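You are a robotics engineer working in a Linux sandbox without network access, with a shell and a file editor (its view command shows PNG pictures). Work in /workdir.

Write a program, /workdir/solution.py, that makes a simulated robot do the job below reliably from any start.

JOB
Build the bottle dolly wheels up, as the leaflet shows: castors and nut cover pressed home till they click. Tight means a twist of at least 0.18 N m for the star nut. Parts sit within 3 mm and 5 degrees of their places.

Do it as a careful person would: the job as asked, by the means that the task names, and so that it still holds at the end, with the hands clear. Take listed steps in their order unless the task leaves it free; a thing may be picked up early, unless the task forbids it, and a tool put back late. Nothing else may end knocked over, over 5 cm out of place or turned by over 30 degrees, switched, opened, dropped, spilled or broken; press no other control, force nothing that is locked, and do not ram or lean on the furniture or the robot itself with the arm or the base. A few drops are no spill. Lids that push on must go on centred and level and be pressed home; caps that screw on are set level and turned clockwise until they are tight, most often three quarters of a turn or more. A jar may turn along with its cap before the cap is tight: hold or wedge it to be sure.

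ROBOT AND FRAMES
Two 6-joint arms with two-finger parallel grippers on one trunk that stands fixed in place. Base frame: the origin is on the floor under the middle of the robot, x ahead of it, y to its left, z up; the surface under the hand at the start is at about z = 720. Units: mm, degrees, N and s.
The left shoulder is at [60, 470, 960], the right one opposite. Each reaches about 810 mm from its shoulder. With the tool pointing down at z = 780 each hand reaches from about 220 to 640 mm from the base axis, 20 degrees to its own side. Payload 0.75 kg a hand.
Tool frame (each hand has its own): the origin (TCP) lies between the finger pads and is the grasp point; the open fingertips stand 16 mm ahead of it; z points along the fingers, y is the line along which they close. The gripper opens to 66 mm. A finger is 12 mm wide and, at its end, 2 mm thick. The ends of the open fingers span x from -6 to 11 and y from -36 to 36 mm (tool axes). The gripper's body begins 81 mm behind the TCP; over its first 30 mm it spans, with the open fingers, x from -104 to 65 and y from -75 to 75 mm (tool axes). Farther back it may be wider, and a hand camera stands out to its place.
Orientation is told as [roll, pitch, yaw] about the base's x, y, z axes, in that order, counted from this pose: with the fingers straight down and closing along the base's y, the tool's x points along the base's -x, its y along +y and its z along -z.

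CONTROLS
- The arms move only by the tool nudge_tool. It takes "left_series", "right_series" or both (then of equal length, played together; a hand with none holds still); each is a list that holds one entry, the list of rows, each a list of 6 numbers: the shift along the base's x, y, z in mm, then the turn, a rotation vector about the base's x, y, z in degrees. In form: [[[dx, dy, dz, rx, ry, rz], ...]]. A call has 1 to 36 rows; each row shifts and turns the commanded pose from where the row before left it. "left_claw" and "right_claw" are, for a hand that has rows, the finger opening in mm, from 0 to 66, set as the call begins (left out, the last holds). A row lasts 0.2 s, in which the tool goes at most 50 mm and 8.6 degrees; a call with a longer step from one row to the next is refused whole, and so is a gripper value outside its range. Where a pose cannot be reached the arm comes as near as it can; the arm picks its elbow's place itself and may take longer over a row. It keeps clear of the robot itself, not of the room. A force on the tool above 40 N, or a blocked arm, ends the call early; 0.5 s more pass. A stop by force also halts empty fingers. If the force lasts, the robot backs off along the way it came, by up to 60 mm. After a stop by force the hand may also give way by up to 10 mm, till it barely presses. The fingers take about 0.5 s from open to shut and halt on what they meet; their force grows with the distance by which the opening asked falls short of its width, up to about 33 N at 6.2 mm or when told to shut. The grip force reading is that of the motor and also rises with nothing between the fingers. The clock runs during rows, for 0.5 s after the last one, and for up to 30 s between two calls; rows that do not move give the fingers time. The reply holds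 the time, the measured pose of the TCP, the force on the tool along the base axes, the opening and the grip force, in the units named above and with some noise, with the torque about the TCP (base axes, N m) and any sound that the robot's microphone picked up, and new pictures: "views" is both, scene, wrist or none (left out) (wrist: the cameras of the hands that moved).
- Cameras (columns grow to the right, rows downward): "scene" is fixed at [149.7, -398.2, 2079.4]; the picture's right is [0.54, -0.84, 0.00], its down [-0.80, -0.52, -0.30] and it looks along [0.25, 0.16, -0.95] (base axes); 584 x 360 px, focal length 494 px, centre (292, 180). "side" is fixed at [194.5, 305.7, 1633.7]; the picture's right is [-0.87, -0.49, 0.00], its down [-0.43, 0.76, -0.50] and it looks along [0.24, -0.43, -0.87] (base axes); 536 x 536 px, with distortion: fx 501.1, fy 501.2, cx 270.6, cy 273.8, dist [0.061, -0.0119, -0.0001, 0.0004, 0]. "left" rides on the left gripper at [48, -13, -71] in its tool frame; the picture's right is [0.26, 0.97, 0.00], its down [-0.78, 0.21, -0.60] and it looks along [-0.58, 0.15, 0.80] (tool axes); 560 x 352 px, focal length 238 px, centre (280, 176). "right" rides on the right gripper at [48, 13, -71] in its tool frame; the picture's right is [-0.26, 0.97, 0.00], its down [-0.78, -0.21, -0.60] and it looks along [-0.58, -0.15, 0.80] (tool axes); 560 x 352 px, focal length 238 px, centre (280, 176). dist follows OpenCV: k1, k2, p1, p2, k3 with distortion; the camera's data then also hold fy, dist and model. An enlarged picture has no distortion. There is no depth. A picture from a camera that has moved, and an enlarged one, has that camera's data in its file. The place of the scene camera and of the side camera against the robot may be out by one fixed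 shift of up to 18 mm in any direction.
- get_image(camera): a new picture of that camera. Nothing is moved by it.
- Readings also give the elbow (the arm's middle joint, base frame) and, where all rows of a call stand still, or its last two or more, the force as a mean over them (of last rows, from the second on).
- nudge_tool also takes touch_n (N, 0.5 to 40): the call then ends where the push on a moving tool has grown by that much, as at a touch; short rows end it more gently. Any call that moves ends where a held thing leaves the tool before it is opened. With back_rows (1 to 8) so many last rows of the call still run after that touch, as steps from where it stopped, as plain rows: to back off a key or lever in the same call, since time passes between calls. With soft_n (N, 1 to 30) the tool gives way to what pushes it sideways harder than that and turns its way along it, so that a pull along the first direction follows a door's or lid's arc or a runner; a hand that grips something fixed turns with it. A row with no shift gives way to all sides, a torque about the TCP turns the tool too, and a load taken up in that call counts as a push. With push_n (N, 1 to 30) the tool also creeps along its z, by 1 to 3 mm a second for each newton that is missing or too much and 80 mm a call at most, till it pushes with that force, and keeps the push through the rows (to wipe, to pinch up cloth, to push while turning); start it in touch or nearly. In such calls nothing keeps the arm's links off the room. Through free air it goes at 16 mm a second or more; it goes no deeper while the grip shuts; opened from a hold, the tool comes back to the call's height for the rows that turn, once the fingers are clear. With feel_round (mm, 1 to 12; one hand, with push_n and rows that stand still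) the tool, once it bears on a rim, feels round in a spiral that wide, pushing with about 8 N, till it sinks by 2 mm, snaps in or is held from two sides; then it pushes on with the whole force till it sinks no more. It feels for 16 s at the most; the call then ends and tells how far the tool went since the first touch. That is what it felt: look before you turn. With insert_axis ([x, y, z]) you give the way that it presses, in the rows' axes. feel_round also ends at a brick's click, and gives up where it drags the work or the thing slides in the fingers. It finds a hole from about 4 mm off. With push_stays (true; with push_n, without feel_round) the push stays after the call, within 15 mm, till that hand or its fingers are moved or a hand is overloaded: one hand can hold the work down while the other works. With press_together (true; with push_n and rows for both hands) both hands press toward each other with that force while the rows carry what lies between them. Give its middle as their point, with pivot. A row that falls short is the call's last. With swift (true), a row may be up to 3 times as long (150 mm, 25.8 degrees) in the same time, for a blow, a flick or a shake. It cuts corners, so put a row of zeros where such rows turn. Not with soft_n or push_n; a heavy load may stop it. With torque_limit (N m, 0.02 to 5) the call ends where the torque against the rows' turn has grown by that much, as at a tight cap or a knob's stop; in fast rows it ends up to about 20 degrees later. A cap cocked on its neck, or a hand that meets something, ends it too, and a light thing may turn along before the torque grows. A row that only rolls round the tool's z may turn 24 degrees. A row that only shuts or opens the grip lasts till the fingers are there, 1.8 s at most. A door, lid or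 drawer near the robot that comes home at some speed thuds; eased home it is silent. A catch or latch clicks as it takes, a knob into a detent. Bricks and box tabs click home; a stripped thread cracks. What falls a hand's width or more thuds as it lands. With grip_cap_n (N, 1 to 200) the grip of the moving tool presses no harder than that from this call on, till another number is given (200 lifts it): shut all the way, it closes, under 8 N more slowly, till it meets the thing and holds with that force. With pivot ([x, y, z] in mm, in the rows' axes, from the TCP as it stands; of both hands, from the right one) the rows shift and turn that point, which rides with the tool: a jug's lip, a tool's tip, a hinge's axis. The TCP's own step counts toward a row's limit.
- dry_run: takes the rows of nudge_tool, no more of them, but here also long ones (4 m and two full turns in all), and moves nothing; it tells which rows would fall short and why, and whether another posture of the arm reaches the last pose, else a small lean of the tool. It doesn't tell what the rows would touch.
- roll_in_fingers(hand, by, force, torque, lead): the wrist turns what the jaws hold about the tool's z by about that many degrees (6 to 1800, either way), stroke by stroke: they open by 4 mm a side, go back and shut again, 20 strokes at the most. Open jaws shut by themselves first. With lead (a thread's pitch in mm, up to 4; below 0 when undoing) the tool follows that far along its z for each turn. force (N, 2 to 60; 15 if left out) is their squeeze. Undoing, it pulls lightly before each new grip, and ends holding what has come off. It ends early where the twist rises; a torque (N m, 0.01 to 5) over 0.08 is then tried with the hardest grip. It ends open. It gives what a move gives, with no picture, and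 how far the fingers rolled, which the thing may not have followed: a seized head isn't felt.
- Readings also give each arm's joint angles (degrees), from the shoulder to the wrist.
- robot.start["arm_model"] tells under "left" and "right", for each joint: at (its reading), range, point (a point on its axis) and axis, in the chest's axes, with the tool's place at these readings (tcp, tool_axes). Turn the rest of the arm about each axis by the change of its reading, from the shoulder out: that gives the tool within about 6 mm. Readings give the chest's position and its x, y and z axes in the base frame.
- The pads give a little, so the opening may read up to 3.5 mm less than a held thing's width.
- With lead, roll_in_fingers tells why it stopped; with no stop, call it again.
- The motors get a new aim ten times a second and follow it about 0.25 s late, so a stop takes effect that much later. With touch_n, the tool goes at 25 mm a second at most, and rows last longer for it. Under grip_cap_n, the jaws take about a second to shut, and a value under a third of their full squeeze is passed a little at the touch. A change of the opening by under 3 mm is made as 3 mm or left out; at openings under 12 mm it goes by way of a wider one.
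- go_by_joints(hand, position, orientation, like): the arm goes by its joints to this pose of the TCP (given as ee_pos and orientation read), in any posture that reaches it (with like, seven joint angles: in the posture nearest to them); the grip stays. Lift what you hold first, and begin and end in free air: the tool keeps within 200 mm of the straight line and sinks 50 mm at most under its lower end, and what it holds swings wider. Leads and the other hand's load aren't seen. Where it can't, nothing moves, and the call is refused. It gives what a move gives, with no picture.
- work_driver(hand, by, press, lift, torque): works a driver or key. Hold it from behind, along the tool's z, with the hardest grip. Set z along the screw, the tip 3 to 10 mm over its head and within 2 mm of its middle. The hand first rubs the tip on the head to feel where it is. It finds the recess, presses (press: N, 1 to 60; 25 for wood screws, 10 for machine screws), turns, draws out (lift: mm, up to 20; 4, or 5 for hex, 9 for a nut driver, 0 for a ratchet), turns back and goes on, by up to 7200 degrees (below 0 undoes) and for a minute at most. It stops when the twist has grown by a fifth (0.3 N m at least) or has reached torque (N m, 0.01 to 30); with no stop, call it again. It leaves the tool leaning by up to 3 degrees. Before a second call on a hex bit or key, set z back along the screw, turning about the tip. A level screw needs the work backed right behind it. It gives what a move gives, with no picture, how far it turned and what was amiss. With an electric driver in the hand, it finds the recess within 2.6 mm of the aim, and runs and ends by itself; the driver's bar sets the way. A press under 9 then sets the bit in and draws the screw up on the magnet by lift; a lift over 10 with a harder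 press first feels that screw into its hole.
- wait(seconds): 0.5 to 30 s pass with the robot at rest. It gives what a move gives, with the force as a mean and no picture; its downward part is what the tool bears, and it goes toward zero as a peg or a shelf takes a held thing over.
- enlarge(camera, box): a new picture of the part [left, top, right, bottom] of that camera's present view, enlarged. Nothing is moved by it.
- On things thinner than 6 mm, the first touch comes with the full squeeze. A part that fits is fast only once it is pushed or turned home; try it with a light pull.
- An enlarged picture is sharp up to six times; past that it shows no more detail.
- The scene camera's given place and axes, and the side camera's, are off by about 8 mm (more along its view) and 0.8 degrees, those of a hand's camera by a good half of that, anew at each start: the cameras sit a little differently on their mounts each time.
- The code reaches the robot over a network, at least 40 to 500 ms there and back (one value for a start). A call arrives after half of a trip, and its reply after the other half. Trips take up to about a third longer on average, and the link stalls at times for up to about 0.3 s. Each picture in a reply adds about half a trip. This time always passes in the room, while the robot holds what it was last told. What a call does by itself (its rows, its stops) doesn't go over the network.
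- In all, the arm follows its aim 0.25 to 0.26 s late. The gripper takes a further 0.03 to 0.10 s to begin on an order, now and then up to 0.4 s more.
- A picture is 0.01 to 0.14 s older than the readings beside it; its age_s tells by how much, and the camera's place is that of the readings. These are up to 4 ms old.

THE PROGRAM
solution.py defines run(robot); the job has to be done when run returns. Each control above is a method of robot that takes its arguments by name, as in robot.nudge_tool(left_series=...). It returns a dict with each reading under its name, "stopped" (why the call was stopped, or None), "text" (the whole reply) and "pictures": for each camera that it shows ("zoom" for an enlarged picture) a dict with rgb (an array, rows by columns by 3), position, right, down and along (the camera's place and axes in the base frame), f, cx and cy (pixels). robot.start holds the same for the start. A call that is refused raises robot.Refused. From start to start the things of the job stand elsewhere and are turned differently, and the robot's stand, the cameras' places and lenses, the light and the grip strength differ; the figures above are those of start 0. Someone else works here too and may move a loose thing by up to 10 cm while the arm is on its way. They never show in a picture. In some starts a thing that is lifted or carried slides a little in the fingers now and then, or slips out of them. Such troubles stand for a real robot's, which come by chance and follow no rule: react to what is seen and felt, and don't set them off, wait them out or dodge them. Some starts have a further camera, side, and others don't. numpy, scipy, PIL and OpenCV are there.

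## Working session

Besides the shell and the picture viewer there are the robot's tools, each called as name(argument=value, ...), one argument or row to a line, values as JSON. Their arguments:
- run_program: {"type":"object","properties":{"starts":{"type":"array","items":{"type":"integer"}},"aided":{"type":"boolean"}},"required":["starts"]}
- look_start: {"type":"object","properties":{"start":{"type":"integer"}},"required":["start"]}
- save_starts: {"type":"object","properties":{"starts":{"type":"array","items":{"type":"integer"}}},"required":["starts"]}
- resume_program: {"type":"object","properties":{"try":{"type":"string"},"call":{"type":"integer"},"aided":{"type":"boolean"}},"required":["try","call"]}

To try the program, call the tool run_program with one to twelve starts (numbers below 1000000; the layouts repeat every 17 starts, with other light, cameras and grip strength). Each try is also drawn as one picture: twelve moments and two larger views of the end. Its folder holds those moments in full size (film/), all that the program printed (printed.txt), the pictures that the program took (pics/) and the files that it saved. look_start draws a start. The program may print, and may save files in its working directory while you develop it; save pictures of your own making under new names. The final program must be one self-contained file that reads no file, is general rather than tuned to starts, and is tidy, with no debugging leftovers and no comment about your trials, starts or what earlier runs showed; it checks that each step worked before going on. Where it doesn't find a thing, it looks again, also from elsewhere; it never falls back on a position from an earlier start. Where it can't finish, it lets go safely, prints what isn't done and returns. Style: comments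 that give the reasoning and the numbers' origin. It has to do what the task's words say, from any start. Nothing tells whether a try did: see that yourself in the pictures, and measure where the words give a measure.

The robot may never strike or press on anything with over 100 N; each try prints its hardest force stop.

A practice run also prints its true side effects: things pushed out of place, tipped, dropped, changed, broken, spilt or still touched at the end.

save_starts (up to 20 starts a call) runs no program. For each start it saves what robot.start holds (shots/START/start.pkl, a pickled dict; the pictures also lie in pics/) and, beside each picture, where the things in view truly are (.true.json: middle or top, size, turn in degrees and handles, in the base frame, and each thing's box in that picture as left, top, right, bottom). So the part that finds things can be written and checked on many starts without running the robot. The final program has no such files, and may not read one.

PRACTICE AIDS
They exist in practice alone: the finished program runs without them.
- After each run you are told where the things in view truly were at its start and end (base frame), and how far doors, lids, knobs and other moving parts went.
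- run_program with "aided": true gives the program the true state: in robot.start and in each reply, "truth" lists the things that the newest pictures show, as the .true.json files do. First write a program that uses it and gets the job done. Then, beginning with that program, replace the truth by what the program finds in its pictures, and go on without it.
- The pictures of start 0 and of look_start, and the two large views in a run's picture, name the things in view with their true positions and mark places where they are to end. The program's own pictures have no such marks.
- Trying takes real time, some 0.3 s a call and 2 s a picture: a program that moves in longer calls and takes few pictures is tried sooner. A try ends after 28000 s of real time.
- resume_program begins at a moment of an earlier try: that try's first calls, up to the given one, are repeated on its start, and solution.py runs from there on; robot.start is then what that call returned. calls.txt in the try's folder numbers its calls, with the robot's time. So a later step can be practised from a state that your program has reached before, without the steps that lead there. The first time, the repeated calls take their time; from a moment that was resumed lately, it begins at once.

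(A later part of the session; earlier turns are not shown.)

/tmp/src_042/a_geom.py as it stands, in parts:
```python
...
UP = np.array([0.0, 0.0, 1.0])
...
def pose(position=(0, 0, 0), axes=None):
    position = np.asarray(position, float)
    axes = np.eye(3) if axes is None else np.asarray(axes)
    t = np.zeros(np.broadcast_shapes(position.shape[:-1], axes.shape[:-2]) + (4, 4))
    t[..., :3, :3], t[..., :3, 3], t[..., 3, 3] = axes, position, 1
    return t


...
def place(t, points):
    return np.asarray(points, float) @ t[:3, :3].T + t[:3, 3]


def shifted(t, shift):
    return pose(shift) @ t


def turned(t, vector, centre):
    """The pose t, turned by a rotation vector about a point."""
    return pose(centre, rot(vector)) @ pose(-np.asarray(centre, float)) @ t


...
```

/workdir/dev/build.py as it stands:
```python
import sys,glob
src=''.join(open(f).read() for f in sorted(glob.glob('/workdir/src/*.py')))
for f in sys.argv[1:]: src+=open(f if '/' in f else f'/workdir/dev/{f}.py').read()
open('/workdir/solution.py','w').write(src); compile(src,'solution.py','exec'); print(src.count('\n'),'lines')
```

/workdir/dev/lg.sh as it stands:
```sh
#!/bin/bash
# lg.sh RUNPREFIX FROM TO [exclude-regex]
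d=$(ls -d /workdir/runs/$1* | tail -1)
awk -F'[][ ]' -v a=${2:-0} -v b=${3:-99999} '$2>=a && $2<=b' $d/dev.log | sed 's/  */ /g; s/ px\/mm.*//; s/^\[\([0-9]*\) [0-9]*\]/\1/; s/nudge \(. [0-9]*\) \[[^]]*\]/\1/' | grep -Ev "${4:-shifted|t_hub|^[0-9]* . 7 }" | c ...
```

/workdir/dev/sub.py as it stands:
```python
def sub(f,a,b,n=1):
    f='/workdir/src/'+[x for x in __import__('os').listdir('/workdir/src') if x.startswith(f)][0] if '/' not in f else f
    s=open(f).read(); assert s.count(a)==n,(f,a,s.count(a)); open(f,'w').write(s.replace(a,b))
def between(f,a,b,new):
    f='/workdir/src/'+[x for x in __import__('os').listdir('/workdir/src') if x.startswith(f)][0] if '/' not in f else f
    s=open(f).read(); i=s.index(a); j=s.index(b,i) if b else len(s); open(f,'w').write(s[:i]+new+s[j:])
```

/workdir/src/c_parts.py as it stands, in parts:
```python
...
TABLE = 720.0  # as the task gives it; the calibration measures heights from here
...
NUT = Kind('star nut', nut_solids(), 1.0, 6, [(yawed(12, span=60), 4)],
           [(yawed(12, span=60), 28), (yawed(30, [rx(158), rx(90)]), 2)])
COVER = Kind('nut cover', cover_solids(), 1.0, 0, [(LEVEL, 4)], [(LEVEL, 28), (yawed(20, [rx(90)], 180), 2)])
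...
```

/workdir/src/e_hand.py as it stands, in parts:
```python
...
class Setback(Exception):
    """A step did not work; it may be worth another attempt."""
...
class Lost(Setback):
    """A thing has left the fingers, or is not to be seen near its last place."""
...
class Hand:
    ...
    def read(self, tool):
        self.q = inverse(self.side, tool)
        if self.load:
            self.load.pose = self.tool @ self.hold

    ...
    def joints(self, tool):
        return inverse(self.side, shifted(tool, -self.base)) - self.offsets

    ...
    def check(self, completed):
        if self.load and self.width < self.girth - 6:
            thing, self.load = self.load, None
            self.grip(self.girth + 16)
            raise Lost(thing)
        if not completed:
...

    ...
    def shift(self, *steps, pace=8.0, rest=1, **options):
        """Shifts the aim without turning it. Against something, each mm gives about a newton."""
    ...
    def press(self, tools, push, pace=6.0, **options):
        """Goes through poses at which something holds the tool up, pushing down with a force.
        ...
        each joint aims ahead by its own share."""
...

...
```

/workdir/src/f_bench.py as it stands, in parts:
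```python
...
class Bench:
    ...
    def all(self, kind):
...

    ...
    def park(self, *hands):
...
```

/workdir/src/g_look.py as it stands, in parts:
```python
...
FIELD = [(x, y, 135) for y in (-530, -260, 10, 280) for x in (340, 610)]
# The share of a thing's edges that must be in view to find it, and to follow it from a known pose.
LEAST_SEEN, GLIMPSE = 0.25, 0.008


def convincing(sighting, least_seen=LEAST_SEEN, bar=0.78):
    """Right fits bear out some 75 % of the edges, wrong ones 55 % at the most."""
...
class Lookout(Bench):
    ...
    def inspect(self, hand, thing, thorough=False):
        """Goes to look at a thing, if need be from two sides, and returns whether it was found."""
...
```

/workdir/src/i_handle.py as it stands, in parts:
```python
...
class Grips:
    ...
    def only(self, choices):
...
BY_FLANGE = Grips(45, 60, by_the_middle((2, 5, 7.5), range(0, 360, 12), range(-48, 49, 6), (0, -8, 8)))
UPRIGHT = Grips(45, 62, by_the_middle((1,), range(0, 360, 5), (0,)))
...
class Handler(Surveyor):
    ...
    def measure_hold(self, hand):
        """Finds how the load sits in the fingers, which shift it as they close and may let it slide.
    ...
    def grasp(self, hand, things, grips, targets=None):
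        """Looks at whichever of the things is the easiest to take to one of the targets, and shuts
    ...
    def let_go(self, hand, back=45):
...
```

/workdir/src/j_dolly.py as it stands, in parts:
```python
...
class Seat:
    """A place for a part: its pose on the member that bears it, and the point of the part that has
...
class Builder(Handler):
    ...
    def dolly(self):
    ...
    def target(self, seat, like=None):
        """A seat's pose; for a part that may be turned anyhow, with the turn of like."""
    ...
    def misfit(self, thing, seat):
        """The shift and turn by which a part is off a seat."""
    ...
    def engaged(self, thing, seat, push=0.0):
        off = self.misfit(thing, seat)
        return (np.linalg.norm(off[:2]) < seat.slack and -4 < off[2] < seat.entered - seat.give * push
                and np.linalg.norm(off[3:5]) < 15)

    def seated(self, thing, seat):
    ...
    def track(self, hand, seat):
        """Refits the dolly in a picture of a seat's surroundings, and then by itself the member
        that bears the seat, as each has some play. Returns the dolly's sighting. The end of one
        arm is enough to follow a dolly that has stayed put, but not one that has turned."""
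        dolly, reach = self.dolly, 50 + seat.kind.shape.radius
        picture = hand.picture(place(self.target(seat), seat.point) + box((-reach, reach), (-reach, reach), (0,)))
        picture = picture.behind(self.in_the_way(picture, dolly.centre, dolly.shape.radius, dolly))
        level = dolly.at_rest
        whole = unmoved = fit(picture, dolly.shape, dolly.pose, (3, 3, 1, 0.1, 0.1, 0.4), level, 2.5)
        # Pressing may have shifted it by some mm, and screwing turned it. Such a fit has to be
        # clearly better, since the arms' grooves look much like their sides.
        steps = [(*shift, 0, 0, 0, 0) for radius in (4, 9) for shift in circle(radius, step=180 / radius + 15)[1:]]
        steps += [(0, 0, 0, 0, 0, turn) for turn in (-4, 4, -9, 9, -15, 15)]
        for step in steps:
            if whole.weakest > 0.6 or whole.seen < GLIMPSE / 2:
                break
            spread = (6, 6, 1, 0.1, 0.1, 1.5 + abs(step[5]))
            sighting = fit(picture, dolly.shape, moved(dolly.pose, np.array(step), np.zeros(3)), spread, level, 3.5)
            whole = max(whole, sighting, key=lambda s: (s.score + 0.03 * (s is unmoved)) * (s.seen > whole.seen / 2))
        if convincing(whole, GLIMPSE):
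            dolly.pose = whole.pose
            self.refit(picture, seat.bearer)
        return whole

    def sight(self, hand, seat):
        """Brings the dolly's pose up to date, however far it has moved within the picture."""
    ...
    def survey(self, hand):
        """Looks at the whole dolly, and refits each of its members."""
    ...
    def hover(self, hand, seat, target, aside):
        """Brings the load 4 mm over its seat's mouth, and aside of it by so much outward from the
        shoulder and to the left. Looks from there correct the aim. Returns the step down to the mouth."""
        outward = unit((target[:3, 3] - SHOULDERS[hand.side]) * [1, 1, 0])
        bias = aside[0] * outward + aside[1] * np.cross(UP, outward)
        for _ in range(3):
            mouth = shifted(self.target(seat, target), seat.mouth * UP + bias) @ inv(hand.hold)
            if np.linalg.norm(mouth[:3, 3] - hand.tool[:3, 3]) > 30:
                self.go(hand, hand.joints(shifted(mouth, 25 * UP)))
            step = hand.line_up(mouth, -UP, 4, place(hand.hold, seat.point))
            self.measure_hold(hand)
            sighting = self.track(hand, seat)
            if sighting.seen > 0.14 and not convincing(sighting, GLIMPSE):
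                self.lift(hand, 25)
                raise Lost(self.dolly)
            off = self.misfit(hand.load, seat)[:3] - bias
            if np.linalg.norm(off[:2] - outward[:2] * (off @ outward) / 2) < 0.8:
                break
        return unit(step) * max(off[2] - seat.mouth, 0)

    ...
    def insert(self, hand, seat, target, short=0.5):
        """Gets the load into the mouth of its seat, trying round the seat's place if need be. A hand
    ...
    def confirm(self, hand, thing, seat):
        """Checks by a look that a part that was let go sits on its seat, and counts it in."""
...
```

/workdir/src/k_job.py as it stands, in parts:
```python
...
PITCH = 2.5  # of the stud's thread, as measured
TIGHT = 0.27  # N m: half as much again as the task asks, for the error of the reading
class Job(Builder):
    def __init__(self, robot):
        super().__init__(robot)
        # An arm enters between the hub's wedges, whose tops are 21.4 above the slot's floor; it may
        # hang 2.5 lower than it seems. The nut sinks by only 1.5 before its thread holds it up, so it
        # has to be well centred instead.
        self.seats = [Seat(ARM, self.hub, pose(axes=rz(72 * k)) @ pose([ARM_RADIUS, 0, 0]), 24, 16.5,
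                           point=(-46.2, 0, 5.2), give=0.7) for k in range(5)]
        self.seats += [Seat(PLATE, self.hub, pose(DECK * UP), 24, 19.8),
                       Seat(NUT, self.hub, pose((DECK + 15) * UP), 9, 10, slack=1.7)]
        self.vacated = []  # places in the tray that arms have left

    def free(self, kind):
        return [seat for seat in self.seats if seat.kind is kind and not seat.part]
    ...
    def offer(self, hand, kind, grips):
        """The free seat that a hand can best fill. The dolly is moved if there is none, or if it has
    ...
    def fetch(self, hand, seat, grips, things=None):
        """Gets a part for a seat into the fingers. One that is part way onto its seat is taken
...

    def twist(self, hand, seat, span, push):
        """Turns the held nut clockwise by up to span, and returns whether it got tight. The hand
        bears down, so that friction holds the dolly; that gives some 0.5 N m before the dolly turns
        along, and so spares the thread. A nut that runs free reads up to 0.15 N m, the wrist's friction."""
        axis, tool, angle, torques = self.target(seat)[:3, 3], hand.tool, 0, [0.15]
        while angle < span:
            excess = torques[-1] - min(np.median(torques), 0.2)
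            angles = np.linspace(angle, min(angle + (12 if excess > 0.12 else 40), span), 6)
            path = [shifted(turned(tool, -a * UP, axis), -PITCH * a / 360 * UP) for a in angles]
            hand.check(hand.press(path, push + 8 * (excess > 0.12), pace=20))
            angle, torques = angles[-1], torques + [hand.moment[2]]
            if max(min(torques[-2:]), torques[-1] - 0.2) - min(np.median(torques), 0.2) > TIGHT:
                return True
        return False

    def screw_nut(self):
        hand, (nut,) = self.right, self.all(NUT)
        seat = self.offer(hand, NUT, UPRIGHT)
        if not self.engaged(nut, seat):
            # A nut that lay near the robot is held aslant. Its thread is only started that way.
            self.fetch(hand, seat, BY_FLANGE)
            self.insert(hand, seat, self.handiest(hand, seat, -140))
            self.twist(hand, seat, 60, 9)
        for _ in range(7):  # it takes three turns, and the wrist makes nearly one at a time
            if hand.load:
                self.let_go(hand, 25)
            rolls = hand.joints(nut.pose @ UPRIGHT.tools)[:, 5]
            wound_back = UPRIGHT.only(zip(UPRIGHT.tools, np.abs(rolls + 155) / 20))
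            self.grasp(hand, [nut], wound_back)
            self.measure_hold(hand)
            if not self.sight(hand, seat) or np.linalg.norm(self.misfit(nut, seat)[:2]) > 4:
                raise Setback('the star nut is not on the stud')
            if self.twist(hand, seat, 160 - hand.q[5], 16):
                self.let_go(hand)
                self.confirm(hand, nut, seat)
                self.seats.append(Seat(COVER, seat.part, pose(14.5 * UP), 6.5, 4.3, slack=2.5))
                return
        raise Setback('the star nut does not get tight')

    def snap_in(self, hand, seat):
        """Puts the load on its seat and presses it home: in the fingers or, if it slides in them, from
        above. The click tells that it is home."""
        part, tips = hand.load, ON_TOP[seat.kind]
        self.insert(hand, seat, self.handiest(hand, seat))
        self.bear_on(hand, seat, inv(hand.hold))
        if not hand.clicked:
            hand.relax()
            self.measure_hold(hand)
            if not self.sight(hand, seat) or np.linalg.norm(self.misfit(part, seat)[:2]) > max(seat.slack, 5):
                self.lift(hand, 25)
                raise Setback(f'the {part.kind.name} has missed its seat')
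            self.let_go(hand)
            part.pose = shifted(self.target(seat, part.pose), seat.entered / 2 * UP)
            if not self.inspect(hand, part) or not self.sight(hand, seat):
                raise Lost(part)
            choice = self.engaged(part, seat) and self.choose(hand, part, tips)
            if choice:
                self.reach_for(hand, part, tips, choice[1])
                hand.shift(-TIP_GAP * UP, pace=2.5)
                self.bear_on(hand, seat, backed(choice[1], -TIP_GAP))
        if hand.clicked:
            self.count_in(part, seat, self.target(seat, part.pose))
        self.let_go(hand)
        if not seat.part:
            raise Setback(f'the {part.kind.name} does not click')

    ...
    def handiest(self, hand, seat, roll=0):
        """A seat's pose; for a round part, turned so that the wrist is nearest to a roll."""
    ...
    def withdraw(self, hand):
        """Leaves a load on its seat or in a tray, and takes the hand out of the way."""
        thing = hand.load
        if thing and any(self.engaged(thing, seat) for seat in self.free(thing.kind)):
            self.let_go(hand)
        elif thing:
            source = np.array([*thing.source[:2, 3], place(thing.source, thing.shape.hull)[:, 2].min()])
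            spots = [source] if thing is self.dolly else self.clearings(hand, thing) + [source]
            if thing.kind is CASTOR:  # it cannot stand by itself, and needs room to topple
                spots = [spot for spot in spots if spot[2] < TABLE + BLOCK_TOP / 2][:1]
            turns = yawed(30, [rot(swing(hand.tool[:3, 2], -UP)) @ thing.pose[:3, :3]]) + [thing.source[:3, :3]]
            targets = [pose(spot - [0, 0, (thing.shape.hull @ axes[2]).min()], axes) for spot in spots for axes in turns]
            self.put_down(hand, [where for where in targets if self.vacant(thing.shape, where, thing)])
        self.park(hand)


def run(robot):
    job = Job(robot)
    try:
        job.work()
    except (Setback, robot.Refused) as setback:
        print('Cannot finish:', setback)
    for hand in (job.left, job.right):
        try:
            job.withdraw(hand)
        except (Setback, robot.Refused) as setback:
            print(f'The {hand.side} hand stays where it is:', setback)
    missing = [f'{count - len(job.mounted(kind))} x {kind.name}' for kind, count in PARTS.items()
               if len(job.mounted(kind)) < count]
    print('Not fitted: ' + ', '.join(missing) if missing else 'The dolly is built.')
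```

```bash
cd /workdir; W=130 dev/lg.sh 052_start119 605 680 | grep -v 'lined up' | head -100
```

```text
605 fit#298 t_dolly e0.71 w0.70 c0.98 s0.32 [ 484.6 -113.2 745.7] yaw -30.4 tilt 0.1
605 mis [ 0. 0.18 1.09 0.39 -0.14 -0. ]
606 r 9 -> [471.5, -108.1, 781.5] F [0.7, 1.2, 17.1] M [-0.1, 0.01, 0.11] w 44.5 
607 r 8 -> [471.4, -108.4, 780.6] F [-0.2, 2.2, 15.7] M [-0.11, -0.06, 0.3] w 44.5 
608 r 8 -> [471.6, -109.9, 775.8] F [4.9, 5.3, 17.1] M [-0.12, 0.0, 0.38] w 43.7 
609 r 8 -> [471.3, -110.7, 774.3] F [3.6, 4.9, 17.0] M [-0.05, -0.03, 0.64] w 43.7 
610 r 8 -> [470.6, -113.5, 771.5] F [3.2, 3.9, 14.6] M [0.09, -0.01, 0.29] w 44.1 
611 r 8 -> [468.8, -117.0, 770.6] F [0.4, -1.3, 11.0] M [0.22, 0.3, 0.59] w 42.5 
612 r 8 -> [464.9, -117.6, 770.3] F [-1.9, -3.2, 21.1] M [0.12, 0.55, 0.95] w 41.3 
612 > let_go right
613 r 5 -> [464.7, -117.7, 770.4] F [5.0, 4.7, 4.1] M [-0.22, 0.29, -0.04] w 41.3 
614 r 1 {'right_claw': 60.9} -> [466.6, -120.0, 771.2] F [2.5, 0.8, 1.7] M [0.02, 0.1, -0.02] w 61.2 
615 > confirm right star nut star nut
616 fit#300 nut e0.60 w0.54 c0.99 s0.95 [ 478.1 -108.6 773.3] yaw 49.6 tilt 0.3
617 fit#301 t_dolly24 e0.48 w0.42 c0.72 s0.34 [ 486.4 -117.4 745.9] yaw -47.7 tilt 0.1
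618 fit#302 dolly e0.34 w0.30 c0.40 s0.52 [ 488.5 -114.4 746. ] yaw -30.0 tilt 0.8
618 fit#303 dolly e0.75 w0.69 c0.99 s0.45 [ 484.1 -119.4 746. ] yaw -60.9 tilt 0.4
619 fit#304 t_dolly e0.70 w0.62 c0.99 s0.34 [ 484.1 -119.3 746. ] yaw -60.7 tilt 0.1
619 SEATED star nut True [ 0.08 0.28 0.29 0.11 0.4 -0. ]
619 STEP add star nut 1 789s cpu 14s
619 CHECKPOINT add star nut 1 619
619 > grasp right
620 r 13 {'right_claw': 66.0} -> [479.0, -442.7, 793.3] F [-0.5, 0.5, 1.6] M [-0.04, 0.06, 0.0] w 65.9 
621 fit#306 cover e0.75 w0.72 c1.00 s0.84 [ 468.1 -458.4 727.3] yaw 1.7 tilt 2.8
622 fit#307 tray e0.79 w0.69 c0.97 s0.16 [ 508.6 -397.7 731.3] yaw 0.2 tilt 0.0
622 fit#308 castor e0.73 w0.69 c0.98 s0.50 [ 552.2 -460. 760.9] yaw 0.3 tilt 0.3
624 fit#309 cover e0.72 w0.72 c1.00 s0.90 [ 468.8 -458.3 726.3] yaw 2.4 tilt 1.1
625 r 9 -> [460.2, -460.8, 752.6] F [-2.4, 0.2, 2.2] M [-0.05, 0.08, 0.01] w 42.1 
626 r 8 -> [464.5, -460.8, 752.7] F [-2.0, 0.8, 2.0] M [0.02, 0.05, 0.03] w 42.1 
627 r 3 -> [463.7, -461.0, 740.6] F [-4.8, 0.2, 4.6] M [-0.01, 0.09, -0.01] w 42.1 
628 r 1 {'right_claw': 0.0} -> [465.4, -460.3, 740.7] F [-3.7, 0.4, 3.7] M [0.02, 0.11, 0.02] w 26.9 
629 r 8 -> [463.3, -459.4, 779.6] F [2.3, -0.3, -3.4] M [-0.01, -0.05, -0.05] w 26.9 
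630 fit#310 cover e0.78 w0.75 c1.00 s0.73 [ 468.2 -459.3 766.8] yaw 3.8 tilt 0.6
630 > take_aim right nut cover
631 r 14 -> [472.3, -73.8, 834.0] F [-6.7, -4.7, 0.8] M [0.01, -0.05, 0.07] w 26.9 
632 fit#311 cover e0.80 w0.72 c0.99 s0.72 [476.5 -70.6 819.2] yaw 47.2 tilt 0.6
633 fit#312 t_dolly e0.72 w0.68 c0.98 s0.39 [ 484.8 -119.6 751.6] yaw -60.9 tilt 0.2
633 fit#313 t_nut e0.67 w0.63 c0.97 s1.00 [ 478.8 -109.1 772.7] yaw 49.9 tilt 0.2
633 mis [-2.33 38.64 37.57 0.31 0.38 0. ]
634 r 1 -> [475.4, -116.2, 822.1] F [6.5, 3.8, -0.6] M [0.03, 0.11, -0.07] w 26.9 
635 r 8 -> [474.7, -114.1, 805.8] F [-2.3, -3.0, 1.5] M [-0.06, 0.06, 0.01] w 26.9 
636 r 8 -> [475.5, -112.1, 808.1] F [-0.5, 0.1, 1.5] M [-0.04, 0.07, 0.0] w 26.9 
637 r 8 -> [474.2, -113.0, 807.3] F [0.5, 1.2, 1.2] M [-0.05, 0.05, 0.01] w 26.9 
638 fit#314 cover e0.86 w0.83 c0.98 s0.73 [ 477.6 -109.9 793.4] yaw 46.4 tilt 0.2
639 fit#315 t_dolly e0.67 w0.64 c0.98 s0.29 [ 484. -119.3 751.7] yaw -60.5 tilt 0.0
639 fit#316 t_nut e0.59 w0.49 c1.00 s0.67 [ 478.2 -108.6 772.8] yaw 50.0 tilt 0.0
639 mis [-0.74 -1.26 11.57 -0.08 0.11 -0. ]
640 r 6 -> [474.6, -112.4, 797.3] F [-2.7, -1.9, 5.3] M [-0.07, 0.01, 0.0] w 26.1 
641 fit#317 cover e0.87 w0.81 c0.99 s0.68 [ 478.1 -108.8 783.8] yaw 47.2 tilt 0.5
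642 fit#318 t_dolly e0.66 w0.64 c0.98 s0.30 [ 484.1 -119.2 751.6] yaw -60.5 tilt 0.0
642 fit#319 t_nut e0.60 w0.51 c1.00 s0.63 [ 478.3 -108.5 772.6] yaw 50.3 tilt 0.1
642 mis [-0.2 -0.23 2.2 -0.35 0.19 0. ]
642 ENTER nut cover [-0.5 0. ] True [-0.2 -0.23 2.2 -0.35 0.19 0. ]
642 > bear_on right nut cover
643 r 6 -> [475.2, -112.6, 796.6] F [0.5, 2.1, 16.2] M [0.01, -0.07, -0.01] w 26.1 
644 r 4 -> [475.1, -113.0, 796.1] F [1.2, 3.7, 21.0] M [0.07, 0.0, -0.03] w 26.1 
645 r 4 -> [475.2, -112.9, 796.1] F [0.1, 2.7, 25.5] M [0.14, 0.04, -0.07] w 26.1 
646 r 4 -> [475.4, -112.7, 796.1] F [1.7, 4.3, 30.4] M [0.06, 0.11, -0.13] w 26.1 
647 r 4 -> [475.2, -112.6, 796.1] F [-0.1, 4.2, 34.1] M [0.35, 0.03, -0.33] w 26.1 
648 TEXT stops so far: 1, the hardest at 42 N
648 TEXT stopped in row 4 (right hand): the force on the tool passed its limit at 42 N (the readings are from after the stop); the
648 r 4 -> [474.8, -112.5, 796.5] F [-0.3, -0.5, 5.2] M [0.06, 0.06, 0.03] w 26.1 stopped in row 4 (right hand): the force on the 
649 TEXT stops so far: 1, the hardest at 42 N
649 r 3 -> [474.7, -112.4, 796.8] F [-0.3, -0.4, -2.4] M [0.01, 0.05, -0.02] w 26.1 
650 fit#320 cover e0.90 w0.86 c1.00 s0.69 [ 478.7 -108.3 784.7] yaw 56.3 tilt 3.2
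651 fit#321 t_dolly e0.65 w0.63 c0.98 s0.29 [ 484.1 -119.2 751.8] yaw -60.5 tilt 0.0
651 fit#322 t_nut e0.58 w0.50 c0.99 s0.65 [ 478.3 -108.7 772.8] yaw 50.3 tilt 0.1
651 mis [ 0.61 0.15 3.08 -2.39 -2.08 0.03]
651 > let_go right
652 TEXT stops so far: 1, the hardest at 42 N
652 r 2 -> [475.0, -112.1, 797.6] F [-1.2, -1.7, -2.6] M [0.07, -0.02, -0.05] w 26.1 
653 TEXT stops so far: 1, the hardest at 42 N
653 r 1 {'right_claw': 42.9} -> [475.4, -111.9, 798.0] F [0.5, 1.2, -2.0] M [-0.01, 0.11, -0.03] w 43.3 
654 TEXT stops so far: 1, the hardest at 42 N
654 r 6 -> [474.3, -112.1, 848.8] F [0.3, 0.0, -2.7] M [0.0, -0.07, -0.02] w 43.3 
655 TEXT stops so far: 1, the hardest at 42 N
655 r 9 {'right_claw': 66.0} -> [504.5, -123.9, 871.6] F [-7.2, -4.1, -1.1] M [0.0, -0.1, 0.03] w 65.9 
656 fit#323 cover e0.85 w0.81 c1.00 s1.00 [ 478.5 -109.3 784.4] yaw 55.4 tilt 0.4
657 fit#324 dolly e0.74 w0.66 c0.99 s0.60 [ 484.6 -119.5 751.6] yaw -61.1 tilt 0.2
658 fit#325 t_dolly e0.74 w0.66 c0.98 s0.53 [ 484.6 -119.4 751.4] yaw -61.0 tilt 0.0
658 fit#326 t_nut e0.81 w0.79 c0.98 s0.80 [ 478.6 -108.8 772.5] yaw 49.5 tilt 0.0
659 TEXT stops so far: 1, the hardest at 42 N
660 fit#327 cover e0.85 w0.83 c1.00 s1.00 [ 478.6 -109.3 783.8] yaw 55.8 tilt 0.3
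661 TEXT stops so far: 1, the hardest at 42 N
661 r 9 -> [478.6, -107.5, 823.2] F [-1.9, -1.6, 1.1] M [-0.02, 0.09, -0.02] w 13.7 
662 TEXT stops so far: 1, the hardest at 42 N
662 r 8 -> [474.4, -109.6, 816.9] F [0.3, -0.8, 1.1] M [-0.04, 0.04, -0.04] w 13.7 
663 TEXT stops so far: 1, the hardest at 42 N
663 r 2 -> [474.1, -109.9, 811.7] F [-1.9, -1.1, 1.3] M [-0.06, 0.04, -0.04] w 13.7 
664 TEXT stops so far: 1, the hardest at 42 N
664 r 4 -> [475.1, -108.9, 808.5] F [0.3, 0.8, 4.4] M [-0.11, 0.05, -0.04] w 13.7 
664 > bear_on right nut cover
665 TEXT stops so far: 1, the hardest at 42 N
665 r 6 -> [474.7, -109.1, 807.8] F [-0.1, 2.1, 12.2] M [0.06, 0.03, 0.06] w 13.7 
666 TEXT stops so far: 1, the hardest at 42 N
666 r 4 -> [474.4, -109.1, 806.9] F [-3.6, 0.4, 17.2] M [0.14, -0.12, -0.04] w 13.7 
667 TEXT heard: snap
667 TEXT stops so far: 1, the hardest at 42 N
667 r 4 -> [474.6, -109.0, 806.1] F [2.7, 6.6, 25.9] M [0.08, 0.19, -0.15] w 14.0 
667 > let_go right
```

```bash
cd /workdir; W=130 dev/lg.sh 052_start119 765 965 | grep -v 'lined up' | grep -Ev '^[0-9]+ . [89] -' | head -210
```

```text
765 fit#368 castor e0.70 w0.64 c0.94 s0.81 [ 400.7 -225.5 774.7] yaw -121.9 tilt 0.4
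766 fit#369 t_dolly e0.98 w0.98 c0.98 s0.03 [ 486.1 -111.6 759.9] yaw -49.0 tilt 0.0
766 fit#370 t_arm e0.85 w0.85 c1.00 s0.26 [ 430.9 -177.2 732.8] yaw -122.0 tilt 0.0
766 mis [ 0.36 0.77 10.39 0.35 -0.14 0.09]
766 ENTER castor [-0.5 0. ] True [ 0.36 0.77 10.39 0.35 -0.14 0.09]
766 > bear_on right castor
767 TEXT stops so far: 1, the hardest at 42 N
767 r 5 -> [399.3, -221.9, 775.7] F [2.3, 2.4, 1.8] M [0.06, -0.1, 0.0] w 26.9 
768 TEXT heard: snap
768 TEXT stops so far: 1, the hardest at 42 N
768 r 4 -> [399.5, -222.4, 772.9] F [-0.3, 0.4, 15.3] M [0.37, 0.13, -0.01] w 27.3 
768 > let_go right
769 TEXT stops so far: 1, the hardest at 42 N
769 r 4 -> [399.3, -222.2, 773.1] F [0.4, 0.2, 0.6] M [0.1, 0.27, 0.09] w 27.3 
770 TEXT stops so far: 1, the hardest at 42 N
770 r 1 {'right_claw': 43.3} -> [399.4, -222.2, 773.1] F [-0.4, -1.0, 0.1] M [0.01, 0.05, 0.03] w 43.3 
771 TEXT stops so far: 1, the hardest at 42 N
771 STEP add castor 3 160s cpu 5s
771 CHECKPOINT add castor 3 771
771 > grasp right
772 TEXT stops so far: 1, the hardest at 42 N
772 r 12 {'right_claw': 66.0} -> [502.6, -557.6, 826.7] F [0.0, 0.4, 1.7] M [0.01, -0.02, 0.0] w 65.9 
773 fit#371 castor e0.72 w0.68 c0.88 s1.00 [ 525.1 -552.2 732.7] yaw -106.2 tilt 89.3
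774 fit#372 tray e0.60 w0.56 c0.98 s0.20 [ 501.8 -397.4 732.7] yaw 1.1 tilt 0.0
775 TEXT stops so far: 1, the hardest at 42 N
775 r 21 {'right_claw': 28.0} -> [555.5, -547.7, 799.2] F [-6.4, 0.9, 1.0] M [0.0, -0.06, -0.07] w 28.1 
776 fit#373 castor e0.04 w0.02 c0.22 s0.88 [ 528.8 -553.7 734.8] yaw -110.8 tilt 96.0
776 fit#374 castor e0.04 w0.03 c0.38 s0.31 [ 505.5 -529.8 731.9] yaw -78.2 tilt 86.4
776 fit#375 castor e0.03 w0.02 c0.43 s0.38 [ 505.8 -531.2 734.8] yaw -2.9 tilt 92.5
777 fit#376 castor e0.80 w0.79 c0.88 s0.53 [ 593. -596.5 733.1] yaw -154.9 tilt 88.3
777 SETBACK the castor was not where it had been
777 > grasp right
778 TEXT stops so far: 1, the hardest at 42 N
778 r 10 {'right_claw': 66.0} -> [679.6, -350.9, 832.5] F [-8.4, -1.5, 0.7] M [-0.06, 0.01, 0.08] w 65.9 
779 fit#377 castor e0.72 w0.71 c0.92 s1.00 [ 697.1 -327. 733.2] yaw -130.9 tilt 89.1
780 fit#378 tray e0.72 w0.62 c0.96 s0.25 [ 502.5 -398.4 733. ] yaw 0.3 tilt 0.1
781 TEXT stops so far: 1, the hardest at 42 N
782 fit#379 castor e0.68 w0.66 c0.92 s0.83 [ 697.3 -326.6 733. ] yaw -130.4 tilt 90.0
783 TEXT stops so far: 1, the hardest at 42 N
784 TEXT stops so far: 1, the hardest at 42 N
784 r 4 -> [678.3, -307.1, 750.5] F [-7.1, -1.6, 0.9] M [0.05, 0.01, 0.05] w 28.1 
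785 TEXT stops so far: 1, the hardest at 42 N
785 r 1 {'right_claw': 0.0} -> [678.0, -306.2, 750.9] F [-9.7, -2.2, 3.2] M [-0.01, -0.09, 0.02] w 9.4 
786 TEXT stops so far: 1, the hardest at 42 N
787 fit#380 castor e0.00 w0.00 c0.00 s0.00 [ 8.5 0. 36. ] yaw 0.0 tilt 0.0
787 fit#381 castor e0.00 w0.00 c0.00 s0.00 [ 8.5 0. 36. ] yaw 0.0 tilt 0.0
787 > hand_over right
788 TEXT stops so far: 1, the hardest at 42 N
788 TEXT stopped in row 4 (right hand): the held thing left the tool; the commanded pose is now the measured one
788 r 28 -> [655.7, -276.5, 855.6] F [-8.9, -0.7, 0.5] M [0.07, -0.04, 0.02] w 0.0 stopped in row 4 (right hand): the held thing l
789 TEXT stops so far: 1, the hardest at 42 N
789 r 1 {'right_claw': 25.4} -> [656.6, -280.7, 855.0] F [-5.6, -0.3, 0.7] M [0.02, 0.04, 0.03] w 25.0 
789 SETBACK lost track of the castor
789 > find_again castor
789 > search castor
790 TEXT stops so far: 1, the hardest at 42 N
790 r 17 -> [269.5, -641.2, 1070.3] F [2.5, -0.4, 0.8] M [-0.04, -0.09, -0.05] w 25.0 
792 fit#382 castor e0.66 w0.65 c0.88 s0.98 [ 605.1 -242.5 737.9] yaw -155.9 tilt 63.5
792 fit#383 castor e0.65 w0.64 c0.91 s0.98 [ 601.1 -243.1 737.9] yaw -161.7 tilt 39.4
792 fit#384 castor e0.00 w0.00 c0.00 s0.00 [ 8.5 0. 36. ] yaw 0.0 tilt 0.0
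792 fit#385 castor e0.00 w0.00 c0.00 s0.00 [ 8.5 0. 36. ] yaw 0.0 tilt 0.0
792 > grasp right
793 TEXT stops so far: 1, the hardest at 42 N
793 r 14 {'right_claw': 66.0} -> [564.7, -606.9, 824.0] F [-4.4, 0.9, 0.7] M [-0.01, 0.07, 0.11] w 65.5 
794 fit#386 castor e0.72 w0.71 c0.73 s1.00 [ 593. -597.3 732.3] yaw -155.2 tilt 89.9
796 TEXT stops so far: 1, the hardest at 42 N
796 r 31 {'right_claw': 28.0} -> [615.6, -621.7, 808.0] F [-9.3, 2.9, 0.8] M [-0.03, -0.06, -0.1] w 27.7 
797 fit#387 castor e0.64 w0.56 c0.92 s0.56 [ 593. -597.2 732. ] yaw -155.3 tilt 89.8
798 TEXT stops so far: 1, the hardest at 42 N
799 TEXT stops so far: 1, the hardest at 42 N
800 TEXT stops so far: 1, the hardest at 42 N
800 r 5 -> [612.3, -620.6, 743.5] F [1.2, -0.7, 0.9] M [-0.03, 0.07, -0.01] w 27.7 
801 TEXT stops so far: 1, the hardest at 42 N
801 r 1 {'right_claw': 0.0} -> [612.5, -620.6, 743.3] F [0.8, -1.4, 4.5] M [0.04, 0.18, -0.02] w 9.4 
802 TEXT stops so far: 1, the hardest at 42 N
803 fit#388 castor e0.00 w0.00 c0.00 s0.00 [ 8.5 0. 36. ] yaw 0.0 tilt 0.0
803 fit#389 castor e0.00 w0.00 c0.00 s0.00 [ 8.5 0. 36. ] yaw 0.0 tilt 0.0
803 > hand_over right
804 TEXT stops so far: 1, the hardest at 42 N
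804 r 23 -> [474.9, 35.5, 830.0] F [-1.4, -1.1, 1.4] M [-0.02, 0.08, 0.02] w 9.4 
805 TEXT stops so far: 1, the hardest at 42 N
805 l 27 {'left_claw': 48.0} -> [458.3, 143.8, 880.1] F [-3.7, 2.1, 1.1] M [0.04, -0.07, -0.13] w 48.0 
806 fit#390 castor e0.66 w0.65 c0.90 s1.00 [456.5 69.8 828.1] yaw -177.0 tilt 54.5
807 TEXT stops so far: 1, the hardest at 42 N
807 l 3 {'left_claw': 48.0} -> [459.2, 132.6, 868.5] F [-3.9, 1.6, 1.8] M [0.0, 0.02, -0.05] w 48.0 
808 fit#391 castor e0.70 w0.66 c0.90 s1.00 [456.8 69.8 827.9] yaw -177.3 tilt 54.5
809 TEXT stops so far: 1, the hardest at 42 N
810 TEXT stops so far: 1, the hardest at 42 N
811 TEXT stops so far: 1, the hardest at 42 N
812 TEXT stops so far: 1, the hardest at 42 N
812 l 2 -> [467.8, 84.4, 835.6] F [-3.5, 2.6, 1.9] M [-0.06, 0.0, -0.03] w 48.0 
813 TEXT stops so far: 1, the hardest at 42 N
813 l 1 {'left_claw': 0.0} -> [468.2, 84.1, 835.4] F [-1.9, 2.6, 2.0] M [0.11, -0.08, 0.11] w 26.9 
813 > let_go right
814 TEXT stops so far: 1, the hardest at 42 N
814 r 3 -> [476.8, 33.8, 827.8] F [-0.3, -0.6, 0.0] M [-0.04, 0.2, 0.19] w 9.4 
815 TEXT stops so far: 1, the hardest at 42 N
815 r 1 {'right_claw': 25.4} -> [477.3, 34.0, 827.9] F [-3.6, -3.1, -0.3] M [-0.01, -0.01, 0.04] w 25.4 
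816 TEXT stops so far: 1, the hardest at 42 N
816 r 6 -> [481.7, 7.4, 859.1] F [6.9, 6.1, -2.3] M [-0.01, -0.03, -0.01] w 25.4 
817 TEXT stops so far: 1, the hardest at 42 N
817 r 23 -> [267.9, -636.3, 1060.4] F [2.5, -2.3, 0.9] M [0.01, -0.1, 0.04] w 25.4 
817 > take_aim left castor
818 TEXT stops so far: 1, the hardest at 42 N
818 l 16 -> [490.3, 58.5, 824.9] F [-8.2, 6.6, -0.2] M [-0.04, -0.02, 0.02] w 26.9 
819 fit#392 castor e0.72 w0.70 c0.94 s0.83 [491.7 59.4 814.9] yaw 96.4 tilt 0.6
820 fit#393 t_dolly3 e0.86 w0.83 c1.00 s0.05 [ 478.4 -119.4 759.1] yaw -51.3 tilt 0.0
820 fit#394 t_arm e0.75 w0.72 c1.00 s0.47 [471.4 -16. 732. ] yaw 93.3 tilt 0.0
820 mis [23.63 17.86 51.49 0.06 0.62 3.07]
821 TEXT stops so far: 1, the hardest at 42 N
821 l 1 -> [462.0, 40.3, 814.7] F [5.2, -5.3, -1.9] M [-0.03, -0.04, 0.06] w 26.9 
822 TEXT stops so far: 1, the hardest at 42 N
823 TEXT stops so far: 1, the hardest at 42 N
824 TEXT stops so far: 1, the hardest at 42 N
825 TEXT stops so far: 1, the hardest at 42 N
826 TEXT stops so far: 1, the hardest at 42 N
827 TEXT stops so far: 1, the hardest at 42 N
828 TEXT stops so far: 1, the hardest at 42 N
829 fit#395 castor e0.70 w0.69 c0.97 s0.83 [467. 42.2 785.7] yaw 93.2 tilt 0.1
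830 fit#396 t_dolly e0.95 w0.95 c1.00 s0.02 [ 479.1 -119.2 759.4] yaw -51.3 tilt 0.0
830 fit#397 t_arm e0.83 w0.81 c1.00 s0.28 [472.2 -15.8 732.4] yaw 93.3 tilt 0.0
830 mis [-1.84 0.48 21.76 -0.05 0.07 -0.08]
831 TEXT stops so far: 1, the hardest at 42 N
832 TEXT stops so far: 1, the hardest at 42 N
833 TEXT stops so far: 1, the hardest at 42 N
834 TEXT stops so far: 1, the hardest at 42 N
835 TEXT stops so far: 1, the hardest at 42 N
836 fit#398 castor e0.71 w0.70 c0.97 s0.83 [468.6 41.9 788.1] yaw 93.0 tilt 0.3
837 fit#399 t_dolly e0.95 w0.95 c1.00 s0.02 [ 479. -119.5 759.2] yaw -51.3 tilt 0.0
837 fit#400 t_arm e0.83 w0.83 c1.00 s0.28 [472.1 -16.3 732.1] yaw 93.2 tilt 0.0
837 mis [-0.29 0.69 24.31 -0.23 -0.12 -0.18]
838 TEXT stops so far: 1, the hardest at 42 N
839 fit#401 castor e0.72 w0.71 c0.96 s0.83 [469. 41.9 774. ] yaw 92.9 tilt 0.5
840 fit#402 t_dolly e0.95 w0.95 c0.99 s0.02 [ 478.9 -119.4 759.5] yaw -51.4 tilt 0.0
840 fit#403 t_arm e0.83 w0.83 c1.00 s0.26 [472.1 -16.2 732.5] yaw 93.2 tilt 0.0
840 mis [ 0.09 0.54 9.72 -0.34 -0.28 -0.32]
840 ENTER castor [-0.5 0. ] True [ 0.09 0.54 9.72 -0.34 -0.28 -0.32]
840 > bear_on left castor
841 TEXT stops so far: 1, the hardest at 42 N
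842 TEXT heard: snap
842 TEXT stops so far: 1, the hardest at 42 N
842 l 6 -> [465.6, 42.0, 775.6] F [-3.8, 0.1, 19.0] M [-0.4, 0.2, 0.14] w 26.9 
842 > let_go left
843 TEXT stops so far: 1, the hardest at 42 N
844 TEXT stops so far: 1, the hardest at 42 N
844 l 1 {'left_claw': 42.9} -> [465.8, 42.0, 776.0] F [-4.0, 4.7, 0.0] M [0.03, 0.02, 0.02] w 42.9 
845 TEXT stops so far: 1, the hardest at 42 N
845 l 6 -> [463.8, 45.5, 817.7] F [-0.7, 0.0, -2.2] M [-0.03, -0.08, -0.03] w 42.9 
845 STEP add castor 4 264s cpu 21s
845 CHECKPOINT add castor 4 845
845 > move right
846 TEXT stops so far: 1, the hardest at 42 N
846 l 23 -> [262.6, 639.7, 1059.4] F [2.7, 1.6, 2.9] M [0.01, -0.06, 0.05] w 42.9 
846 > grasp right
847 TEXT stops so far: 1, the hardest at 42 N
847 r 18 {'right_claw': 66.0} -> [578.5, -268.9, 823.1] F [-5.4, -1.3, 2.1] M [-0.04, 0.08, 0.08] w 65.5 
848 fit#404 castor e0.64 w0.64 c0.91 s0.99 [ 602.3 -243.4 730.5] yaw -159.2 tilt 47.8
849 fit#405 tray e0.68 w0.60 c0.94 s0.26 [ 500.2 -397.9 730.7] yaw 0.1 tilt 0.1
849 fit#406 dolly e0.00 w0.00 c0.00 s0.00 [13.1 -7.8 40.5] yaw 0.0 tilt 0.0
850 TEXT stops so far: 1, the hardest at 42 N
850 r 8 {'right_claw': 51.0} -> [603.1, -303.2, 806.6] F [-6.2, 0.2, 1.5] M [-0.06, 0.0, -0.04] w 51.5 
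851 fit#407 castor e0.49 w0.44 c0.96 s1.00 [ 603.6 -242.3 730.8] yaw -156.4 tilt 56.0
851 fit#408 castor e0.00 w0.00 c0.00 s0.00 [ 8.5 0. 36. ] yaw 0.0 tilt 0.0
851 fit#409 castor e0.71 w0.64 c0.97 s1.00 [ 604.5 -242.7 733. ] yaw -155.5 tilt 62.3
851 SETBACK the castor was not where it had been
851 > swing_dolly
851 > grasp right
852 TEXT stops so far: 1, the hardest at 42 N
852 r 9 {'right_claw': 66.0} -> [487.4, -133.4, 955.0] F [-0.2, 0.4, -2.2] M [0.06, -0.02, 0.03] w 65.5 
853 fit#410 dolly e0.72 w0.68 c0.96 s0.62 [ 480.3 -118.8 761.4] yaw -50.3 tilt 0.3
855 TEXT stops so far: 1, the hardest at 42 N
855 r 8 {'right_claw': 44.0} -> [392.5, -86.5, 801.0] F [0.6, 0.8, 1.3] M [0.01, 0.01, -0.04] w 44.5 
856 fit#411 dolly e0.70 w0.69 c0.90 s0.45 [ 480.1 -116.9 761.3] yaw -49.2 tilt 0.5
857 TEXT stops so far: 1, the hardest at 42 N
858 TEXT stops so far: 1, the hardest at 42 N
859 TEXT stops so far: 1, the hardest at 42 N
860 TEXT stops so far: 1, the hardest at 42 N
860 r 5 -> [388.1, -82.4, 747.2] F [1.6, 0.3, 1.7] M [-0.03, 0.02, -0.02] w 44.5 
861 TEXT stops so far: 1, the hardest at 42 N
861 r 1 {'right_claw': 0.0} -> [388.0, -82.3, 747.0] F [0.5, -0.9, 4.9] M [0.06, 0.16, -0.08] w 28.9 
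861 > slide right
862 TEXT stops so far: 1, the hardest at 42 N
862 r 6 -> [380.3, -103.8, 746.9] F [4.6, 5.6, 0.5] M [-0.31, 0.22, -0.4] w 28.9 
862 > let_go right
863 TEXT stops so far: 1, the hardest at 42 N
863 r 2 -> [380.1, -104.1, 746.9] F [-0.3, 0.5, -1.4] M [-0.06, -0.22, 0.04] w 28.9 
864 TEXT stops so far: 1, the hardest at 42 N
864 r 1 {'right_claw': 44.9} -> [379.0, -105.1, 746.8] F [-2.6, -2.5, -0.3] M [0.05, -0.06, -0.01] w 44.9 
865 TEXT stops so far: 1, the hardest at 42 N
865 r 6 -> [377.1, -105.1, 789.3] F [-0.2, 0.8, -3.2] M [-0.02, -0.09, 0.0] w 44.9 
866 TEXT stops so far: 1, the hardest at 42 N
866 r 8 {'right_claw': 66.0} -> [465.7, -152.3, 950.0] F [1.6, -0.1, -2.4] M [-0.04, -0.11, 0.06] w 65.9 
867 fit#412 dolly e0.68 w0.64 c0.93 s0.63 [ 479.8 -107.1 761.1] yaw -29.6 tilt 0.8
868 SETBACK no castor can be gripped as it lies
868 > move right
868 > grasp right
869 TEXT stops so far: 1, the hardest at 42 N
869 r 8 {'right_claw': 66.0} -> [587.4, -273.6, 817.6] F [-0.6, -0.1, 0.7] M [0.04, 0.06, 0.06] w 65.9 
870 fit#413 castor e0.68 w0.65 c0.92 s1.00 [ 604.2 -242.7 733.6] yaw -154.8 tilt 62.0
871 fit#414 tray e0.76 w0.67 c0.96 s0.28 [ 502.8 -397.6 733.3] yaw 0.4 tilt 0.0
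871 fit#415 dolly e0.00 w0.00 c0.00 s0.00 [13.1 -7.8 40.5] yaw 0.0 tilt 0.0
872 TEXT stops so far: 1, the hardest at 42 N
872 r 14 {'right_claw': 40.0} -> [567.0, -253.9, 793.9] F [-0.2, -0.8, 0.9] M [0.07, -0.05, -0.03] w 39.8 
873 fit#416 castor e0.71 w0.63 c0.94 s1.00 [ 603.9 -242.2 733.7] yaw -155.9 tilt 62.0
874 TEXT stops so far: 1, the hardest at 42 N
875 TEXT stops so far: 1, the hardest at 42 N
875 r 6 -> [583.5, -251.9, 742.6] F [-5.2, -2.8, 1.7] M [-0.04, 0.1, -0.03] w 39.8 
876 TEXT stops so far: 1, the hardest at 42 N
876 r 1 {'right_claw': 0.0} -> [584.2, -252.1, 742.7] F [-4.1, -0.9, 1.0] M [-0.02, 0.08, -0.06] w 26.9 
877 TEXT stops so far: 1, the hardest at 42 N
```

```bash
cd /workdir; cat dev/sub.py; cat > /tmp/p.py <<'E'
exec(open('/workdir/dev/sub.py').read())
between('k','    def twist(self','    def snap_in(self','''    def twist(self, hand, seat, span, push):
        """Turns the held nut clockwise by up to span, lets go, and returns whether it got tight. The
        hand bears down, so that friction holds the dolly. A nut that runs free reads up to 0.19 N m, the
        wrist's friction. Once it is down the torque grows by 0.03 N m a degree, and at 0.5 N m the dolly
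        turns along or the nut is squeezed out of the fingers; so the last steps are small."""
        axis, tool, height = self.target(seat)[:3, 3], hand.tool, self.misfit(hand.load, seat)[2]
        angle, torques, twists = 0, [0.15], np.zeros(1)
        try:
            while angle < span:
                step = 6 if twists[-1] > 0.12 else 10 if height - PITCH * angle / 360 < 1.6 else 40
                angles = np.linspace(angle, min(angle + step, span), 2 + step // 10)
                path = [shifted(turned(tool, -a * UP, axis), -PITCH * a / 360 * UP) for a in angles]
                hand.check(hand.press(path, push + 4 * np.sum(twists[-3:] > 0.12), pace=20))
                angle, torques = angles[-1], torques + [hand.moment[2]]
                twists = np.array(torques) - min(np.median(torques), 0.15)
                if max(twists[-2:].min(), twists[-1] - 0.08) > TIGHT:
                    return True
            return False
        finally:
            if hand.load:
                self.let_go(hand, 25)

    def screw_nut(self):
        hand, (nut,), (seat,) = self.right, self.all(NUT), self.free(NUT)
        if self.threaded:  # lifting the nut would lift the dolly, so looks have to show that it is loose
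            self.survey(hand)
            if not self.inspect(hand, nut):
                raise Lost(nut)
            self.threaded = np.linalg.norm(self.misfit(nut, seat)[:2]) < 6
        if not self.threaded:
            # A nut that lay near the robot is held aslant. Its thread is only started that way.
            self.fetch(hand, self.offer(hand, NUT, UPRIGHT), BY_FLANGE)
            self.insert(hand, seat, self.handiest(hand, seat, -140))
            self.threaded = True
            self.twist(hand, seat, 60, 9)
        for stroke in range(7):  # it takes three turns, and the wrist makes nearly one at a time
            rolls = hand.joints(nut.pose @ UPRIGHT.tools)[:, 5]
            wound_back = UPRIGHT.only(zip(UPRIGHT.tools, np.abs(rolls + 155) / 20))
            self.grasp(hand, [nut], wound_back)
            self.measure_hold(hand)
            if not self.sight(hand, seat):
                self.let_go(hand)
                raise Lost(self.dolly)
            off = self.misfit(nut, seat)
            if np.linalg.norm(off[:2]) > 6 or stroke > 1 and off[2] > 6:  # two strokes take it from 8 to 3.5
                self.threaded = False
                self.let_go(hand)
                raise Setback('the star nut has not caught the thread')
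            if self.twist(hand, seat, 160 - hand.q[5], 16):
                self.confirm(hand, nut, seat)
                self.seats.append(Seat(COVER, seat.part, pose(14.5 * UP), 6.5, 4.3, slack=2.5))
                return
        raise Setback('the star nut does not get tight')

''')
sub('k',"""        self.vacated = []  # places in the tray that arms have left
""","""        self.vacated = []  # places in the tray that arms have left
        self.threaded = False  # whether the nut may be fast on the stud
""")
sub('j',"""        if convincing(whole, GLIMPSE):
            dolly.pose = whole.pose
""","""        if whole.seen > GOOD_VIEW:  # so many edges do not fit by chance, and glare may have bleached the arms
            whole.colour = max(whole.colour, 0.65)
        if convincing(whole, GLIMPSE):
            dolly.pose = whole.pose
""")
sub('j',"if sighting.seen > 0.14 and not","if sighting.seen > GOOD_VIEW and not")
sub('g',"""# The share of a thing's edges that must be in view to find it, and to follow it from a known pose.
LEAST_SEEN, GLIMPSE = 0.25, 0.008
""","""# The share of a thing's edges that must be in view to find it, to tell for sure whether it is at a
# known pose, and to follow it from there.
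LEAST_SEEN, GOOD_VIEW, GLIMPSE = 0.25, 0.14, 0.008
""")
sub('j',"""        off = self.misfit(thing, seat)
        return (np.linalg.norm(off[:2]) < seat.slack and -4 < off[2] < seat.entered - seat.give * push
                and np.linalg.norm(off[3:5]) < 15)
""","""        \"\"\"Whether a part is on its way into a seat. The deeper it is, the less it matters if it seems
        to be aside, as it could not have got so low there.\"\"\"
        off = self.misfit(thing, seat)
        depth = seat.entered - seat.give * push - off[2]
        return (depth > 0 and off[2] > -4 and np.linalg.norm(off[:2]) < seat.slack + min(depth / 2, seat.slack)
                and np.linalg.norm(off[3:5]) < 15)
""")
sub('k',"""        self.park(hand)


def run(robot):""","""        self.park(hand)

    def clear_off(self, hand):
        \"\"\"Frees a hand at the end. A load for which no place is found is lowered till it touches.\"\"\"
        try:
            self.withdraw(hand)
        except (Setback, self.robot.Refused):
            if hand.load:
                hand.shift((TABLE - place(hand.load.pose, hand.load.shape.hull)[:, 2].min()) * UP, touch_n=10)
                self.let_go(hand)
            self.park(hand)


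def run(robot):""")
sub('k',"            job.withdraw(hand)\n","            job.clear_off(hand)\n")
E
python3 /tmp/p.py; python3 dev/build.py hooks; cat dev/x_res.py; cat dev/mockall.sh; grep -n "STEP add clamp" runs/052_start1{19,27,32}/dev.log
```

```text
def sub(f,a,b,n=1):
    f='/workdir/src/'+[x for x in __import__('os').listdir('/workdir/src') if x.startswith(f)][0] if '/' not in f else f
    s=open(f).read(); assert s.count(a)==n,(f,a,s.count(a)); open(f,'w').write(s.replace(a,b))
def between(f,a,b,new):
    f='/workdir/src/'+[x for x in __import__('os').listdir('/workdir/src') if x.startswith(f)][0] if '/' not in f else f
    s=open(f).read(); i=s.index(a); j=s.index(b,i) if b else len(s); open(f,'w').write(s[:i]+new+s[j:])
2619 lines

def _res(robot):
    b=restore(robot,'/workdir/runs/048_start89/ck_145.pkl')
    r,l=b.right,b.left; hub=b.dolly.pose[:3,3]
    def c():
        if not l.load:
            if not r.load:
                b.park(l); b.grasp(r,[x for x in b.all(CASTOR) if x.tilt>45],BY_STEM); b.lift(r)
            b.hand_over(r,BY_EARS,pose(hub+[0,137,10],rz(110)))
        b.measure_hold(l)
    b.persist(c)
def run(robot): guarded(_res,Spy(robot))
#!/bin/bash
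cd /workdir; echo ${@:-0 1 2 3 4 5 6 7 8 9 10 11 12 13 14 15 16} | tr ' ' '\n' | OMP_NUM_THREADS=1 OPENBLAS_NUM_THREADS=1 xargs -P2 -n1 python3 dev/mock.py 2>&1 | sort -n
runs/052_start119/dev.log:744:[496 851] STEP add clamp plate 1 112s cpu 4s
runs/052_start127/dev.log:562:[373 630] STEP add clamp plate 1 81s cpu 4s
runs/052_start132/dev.log:618:[406 694] STEP add clamp plate 1 89s cpu 4s
```

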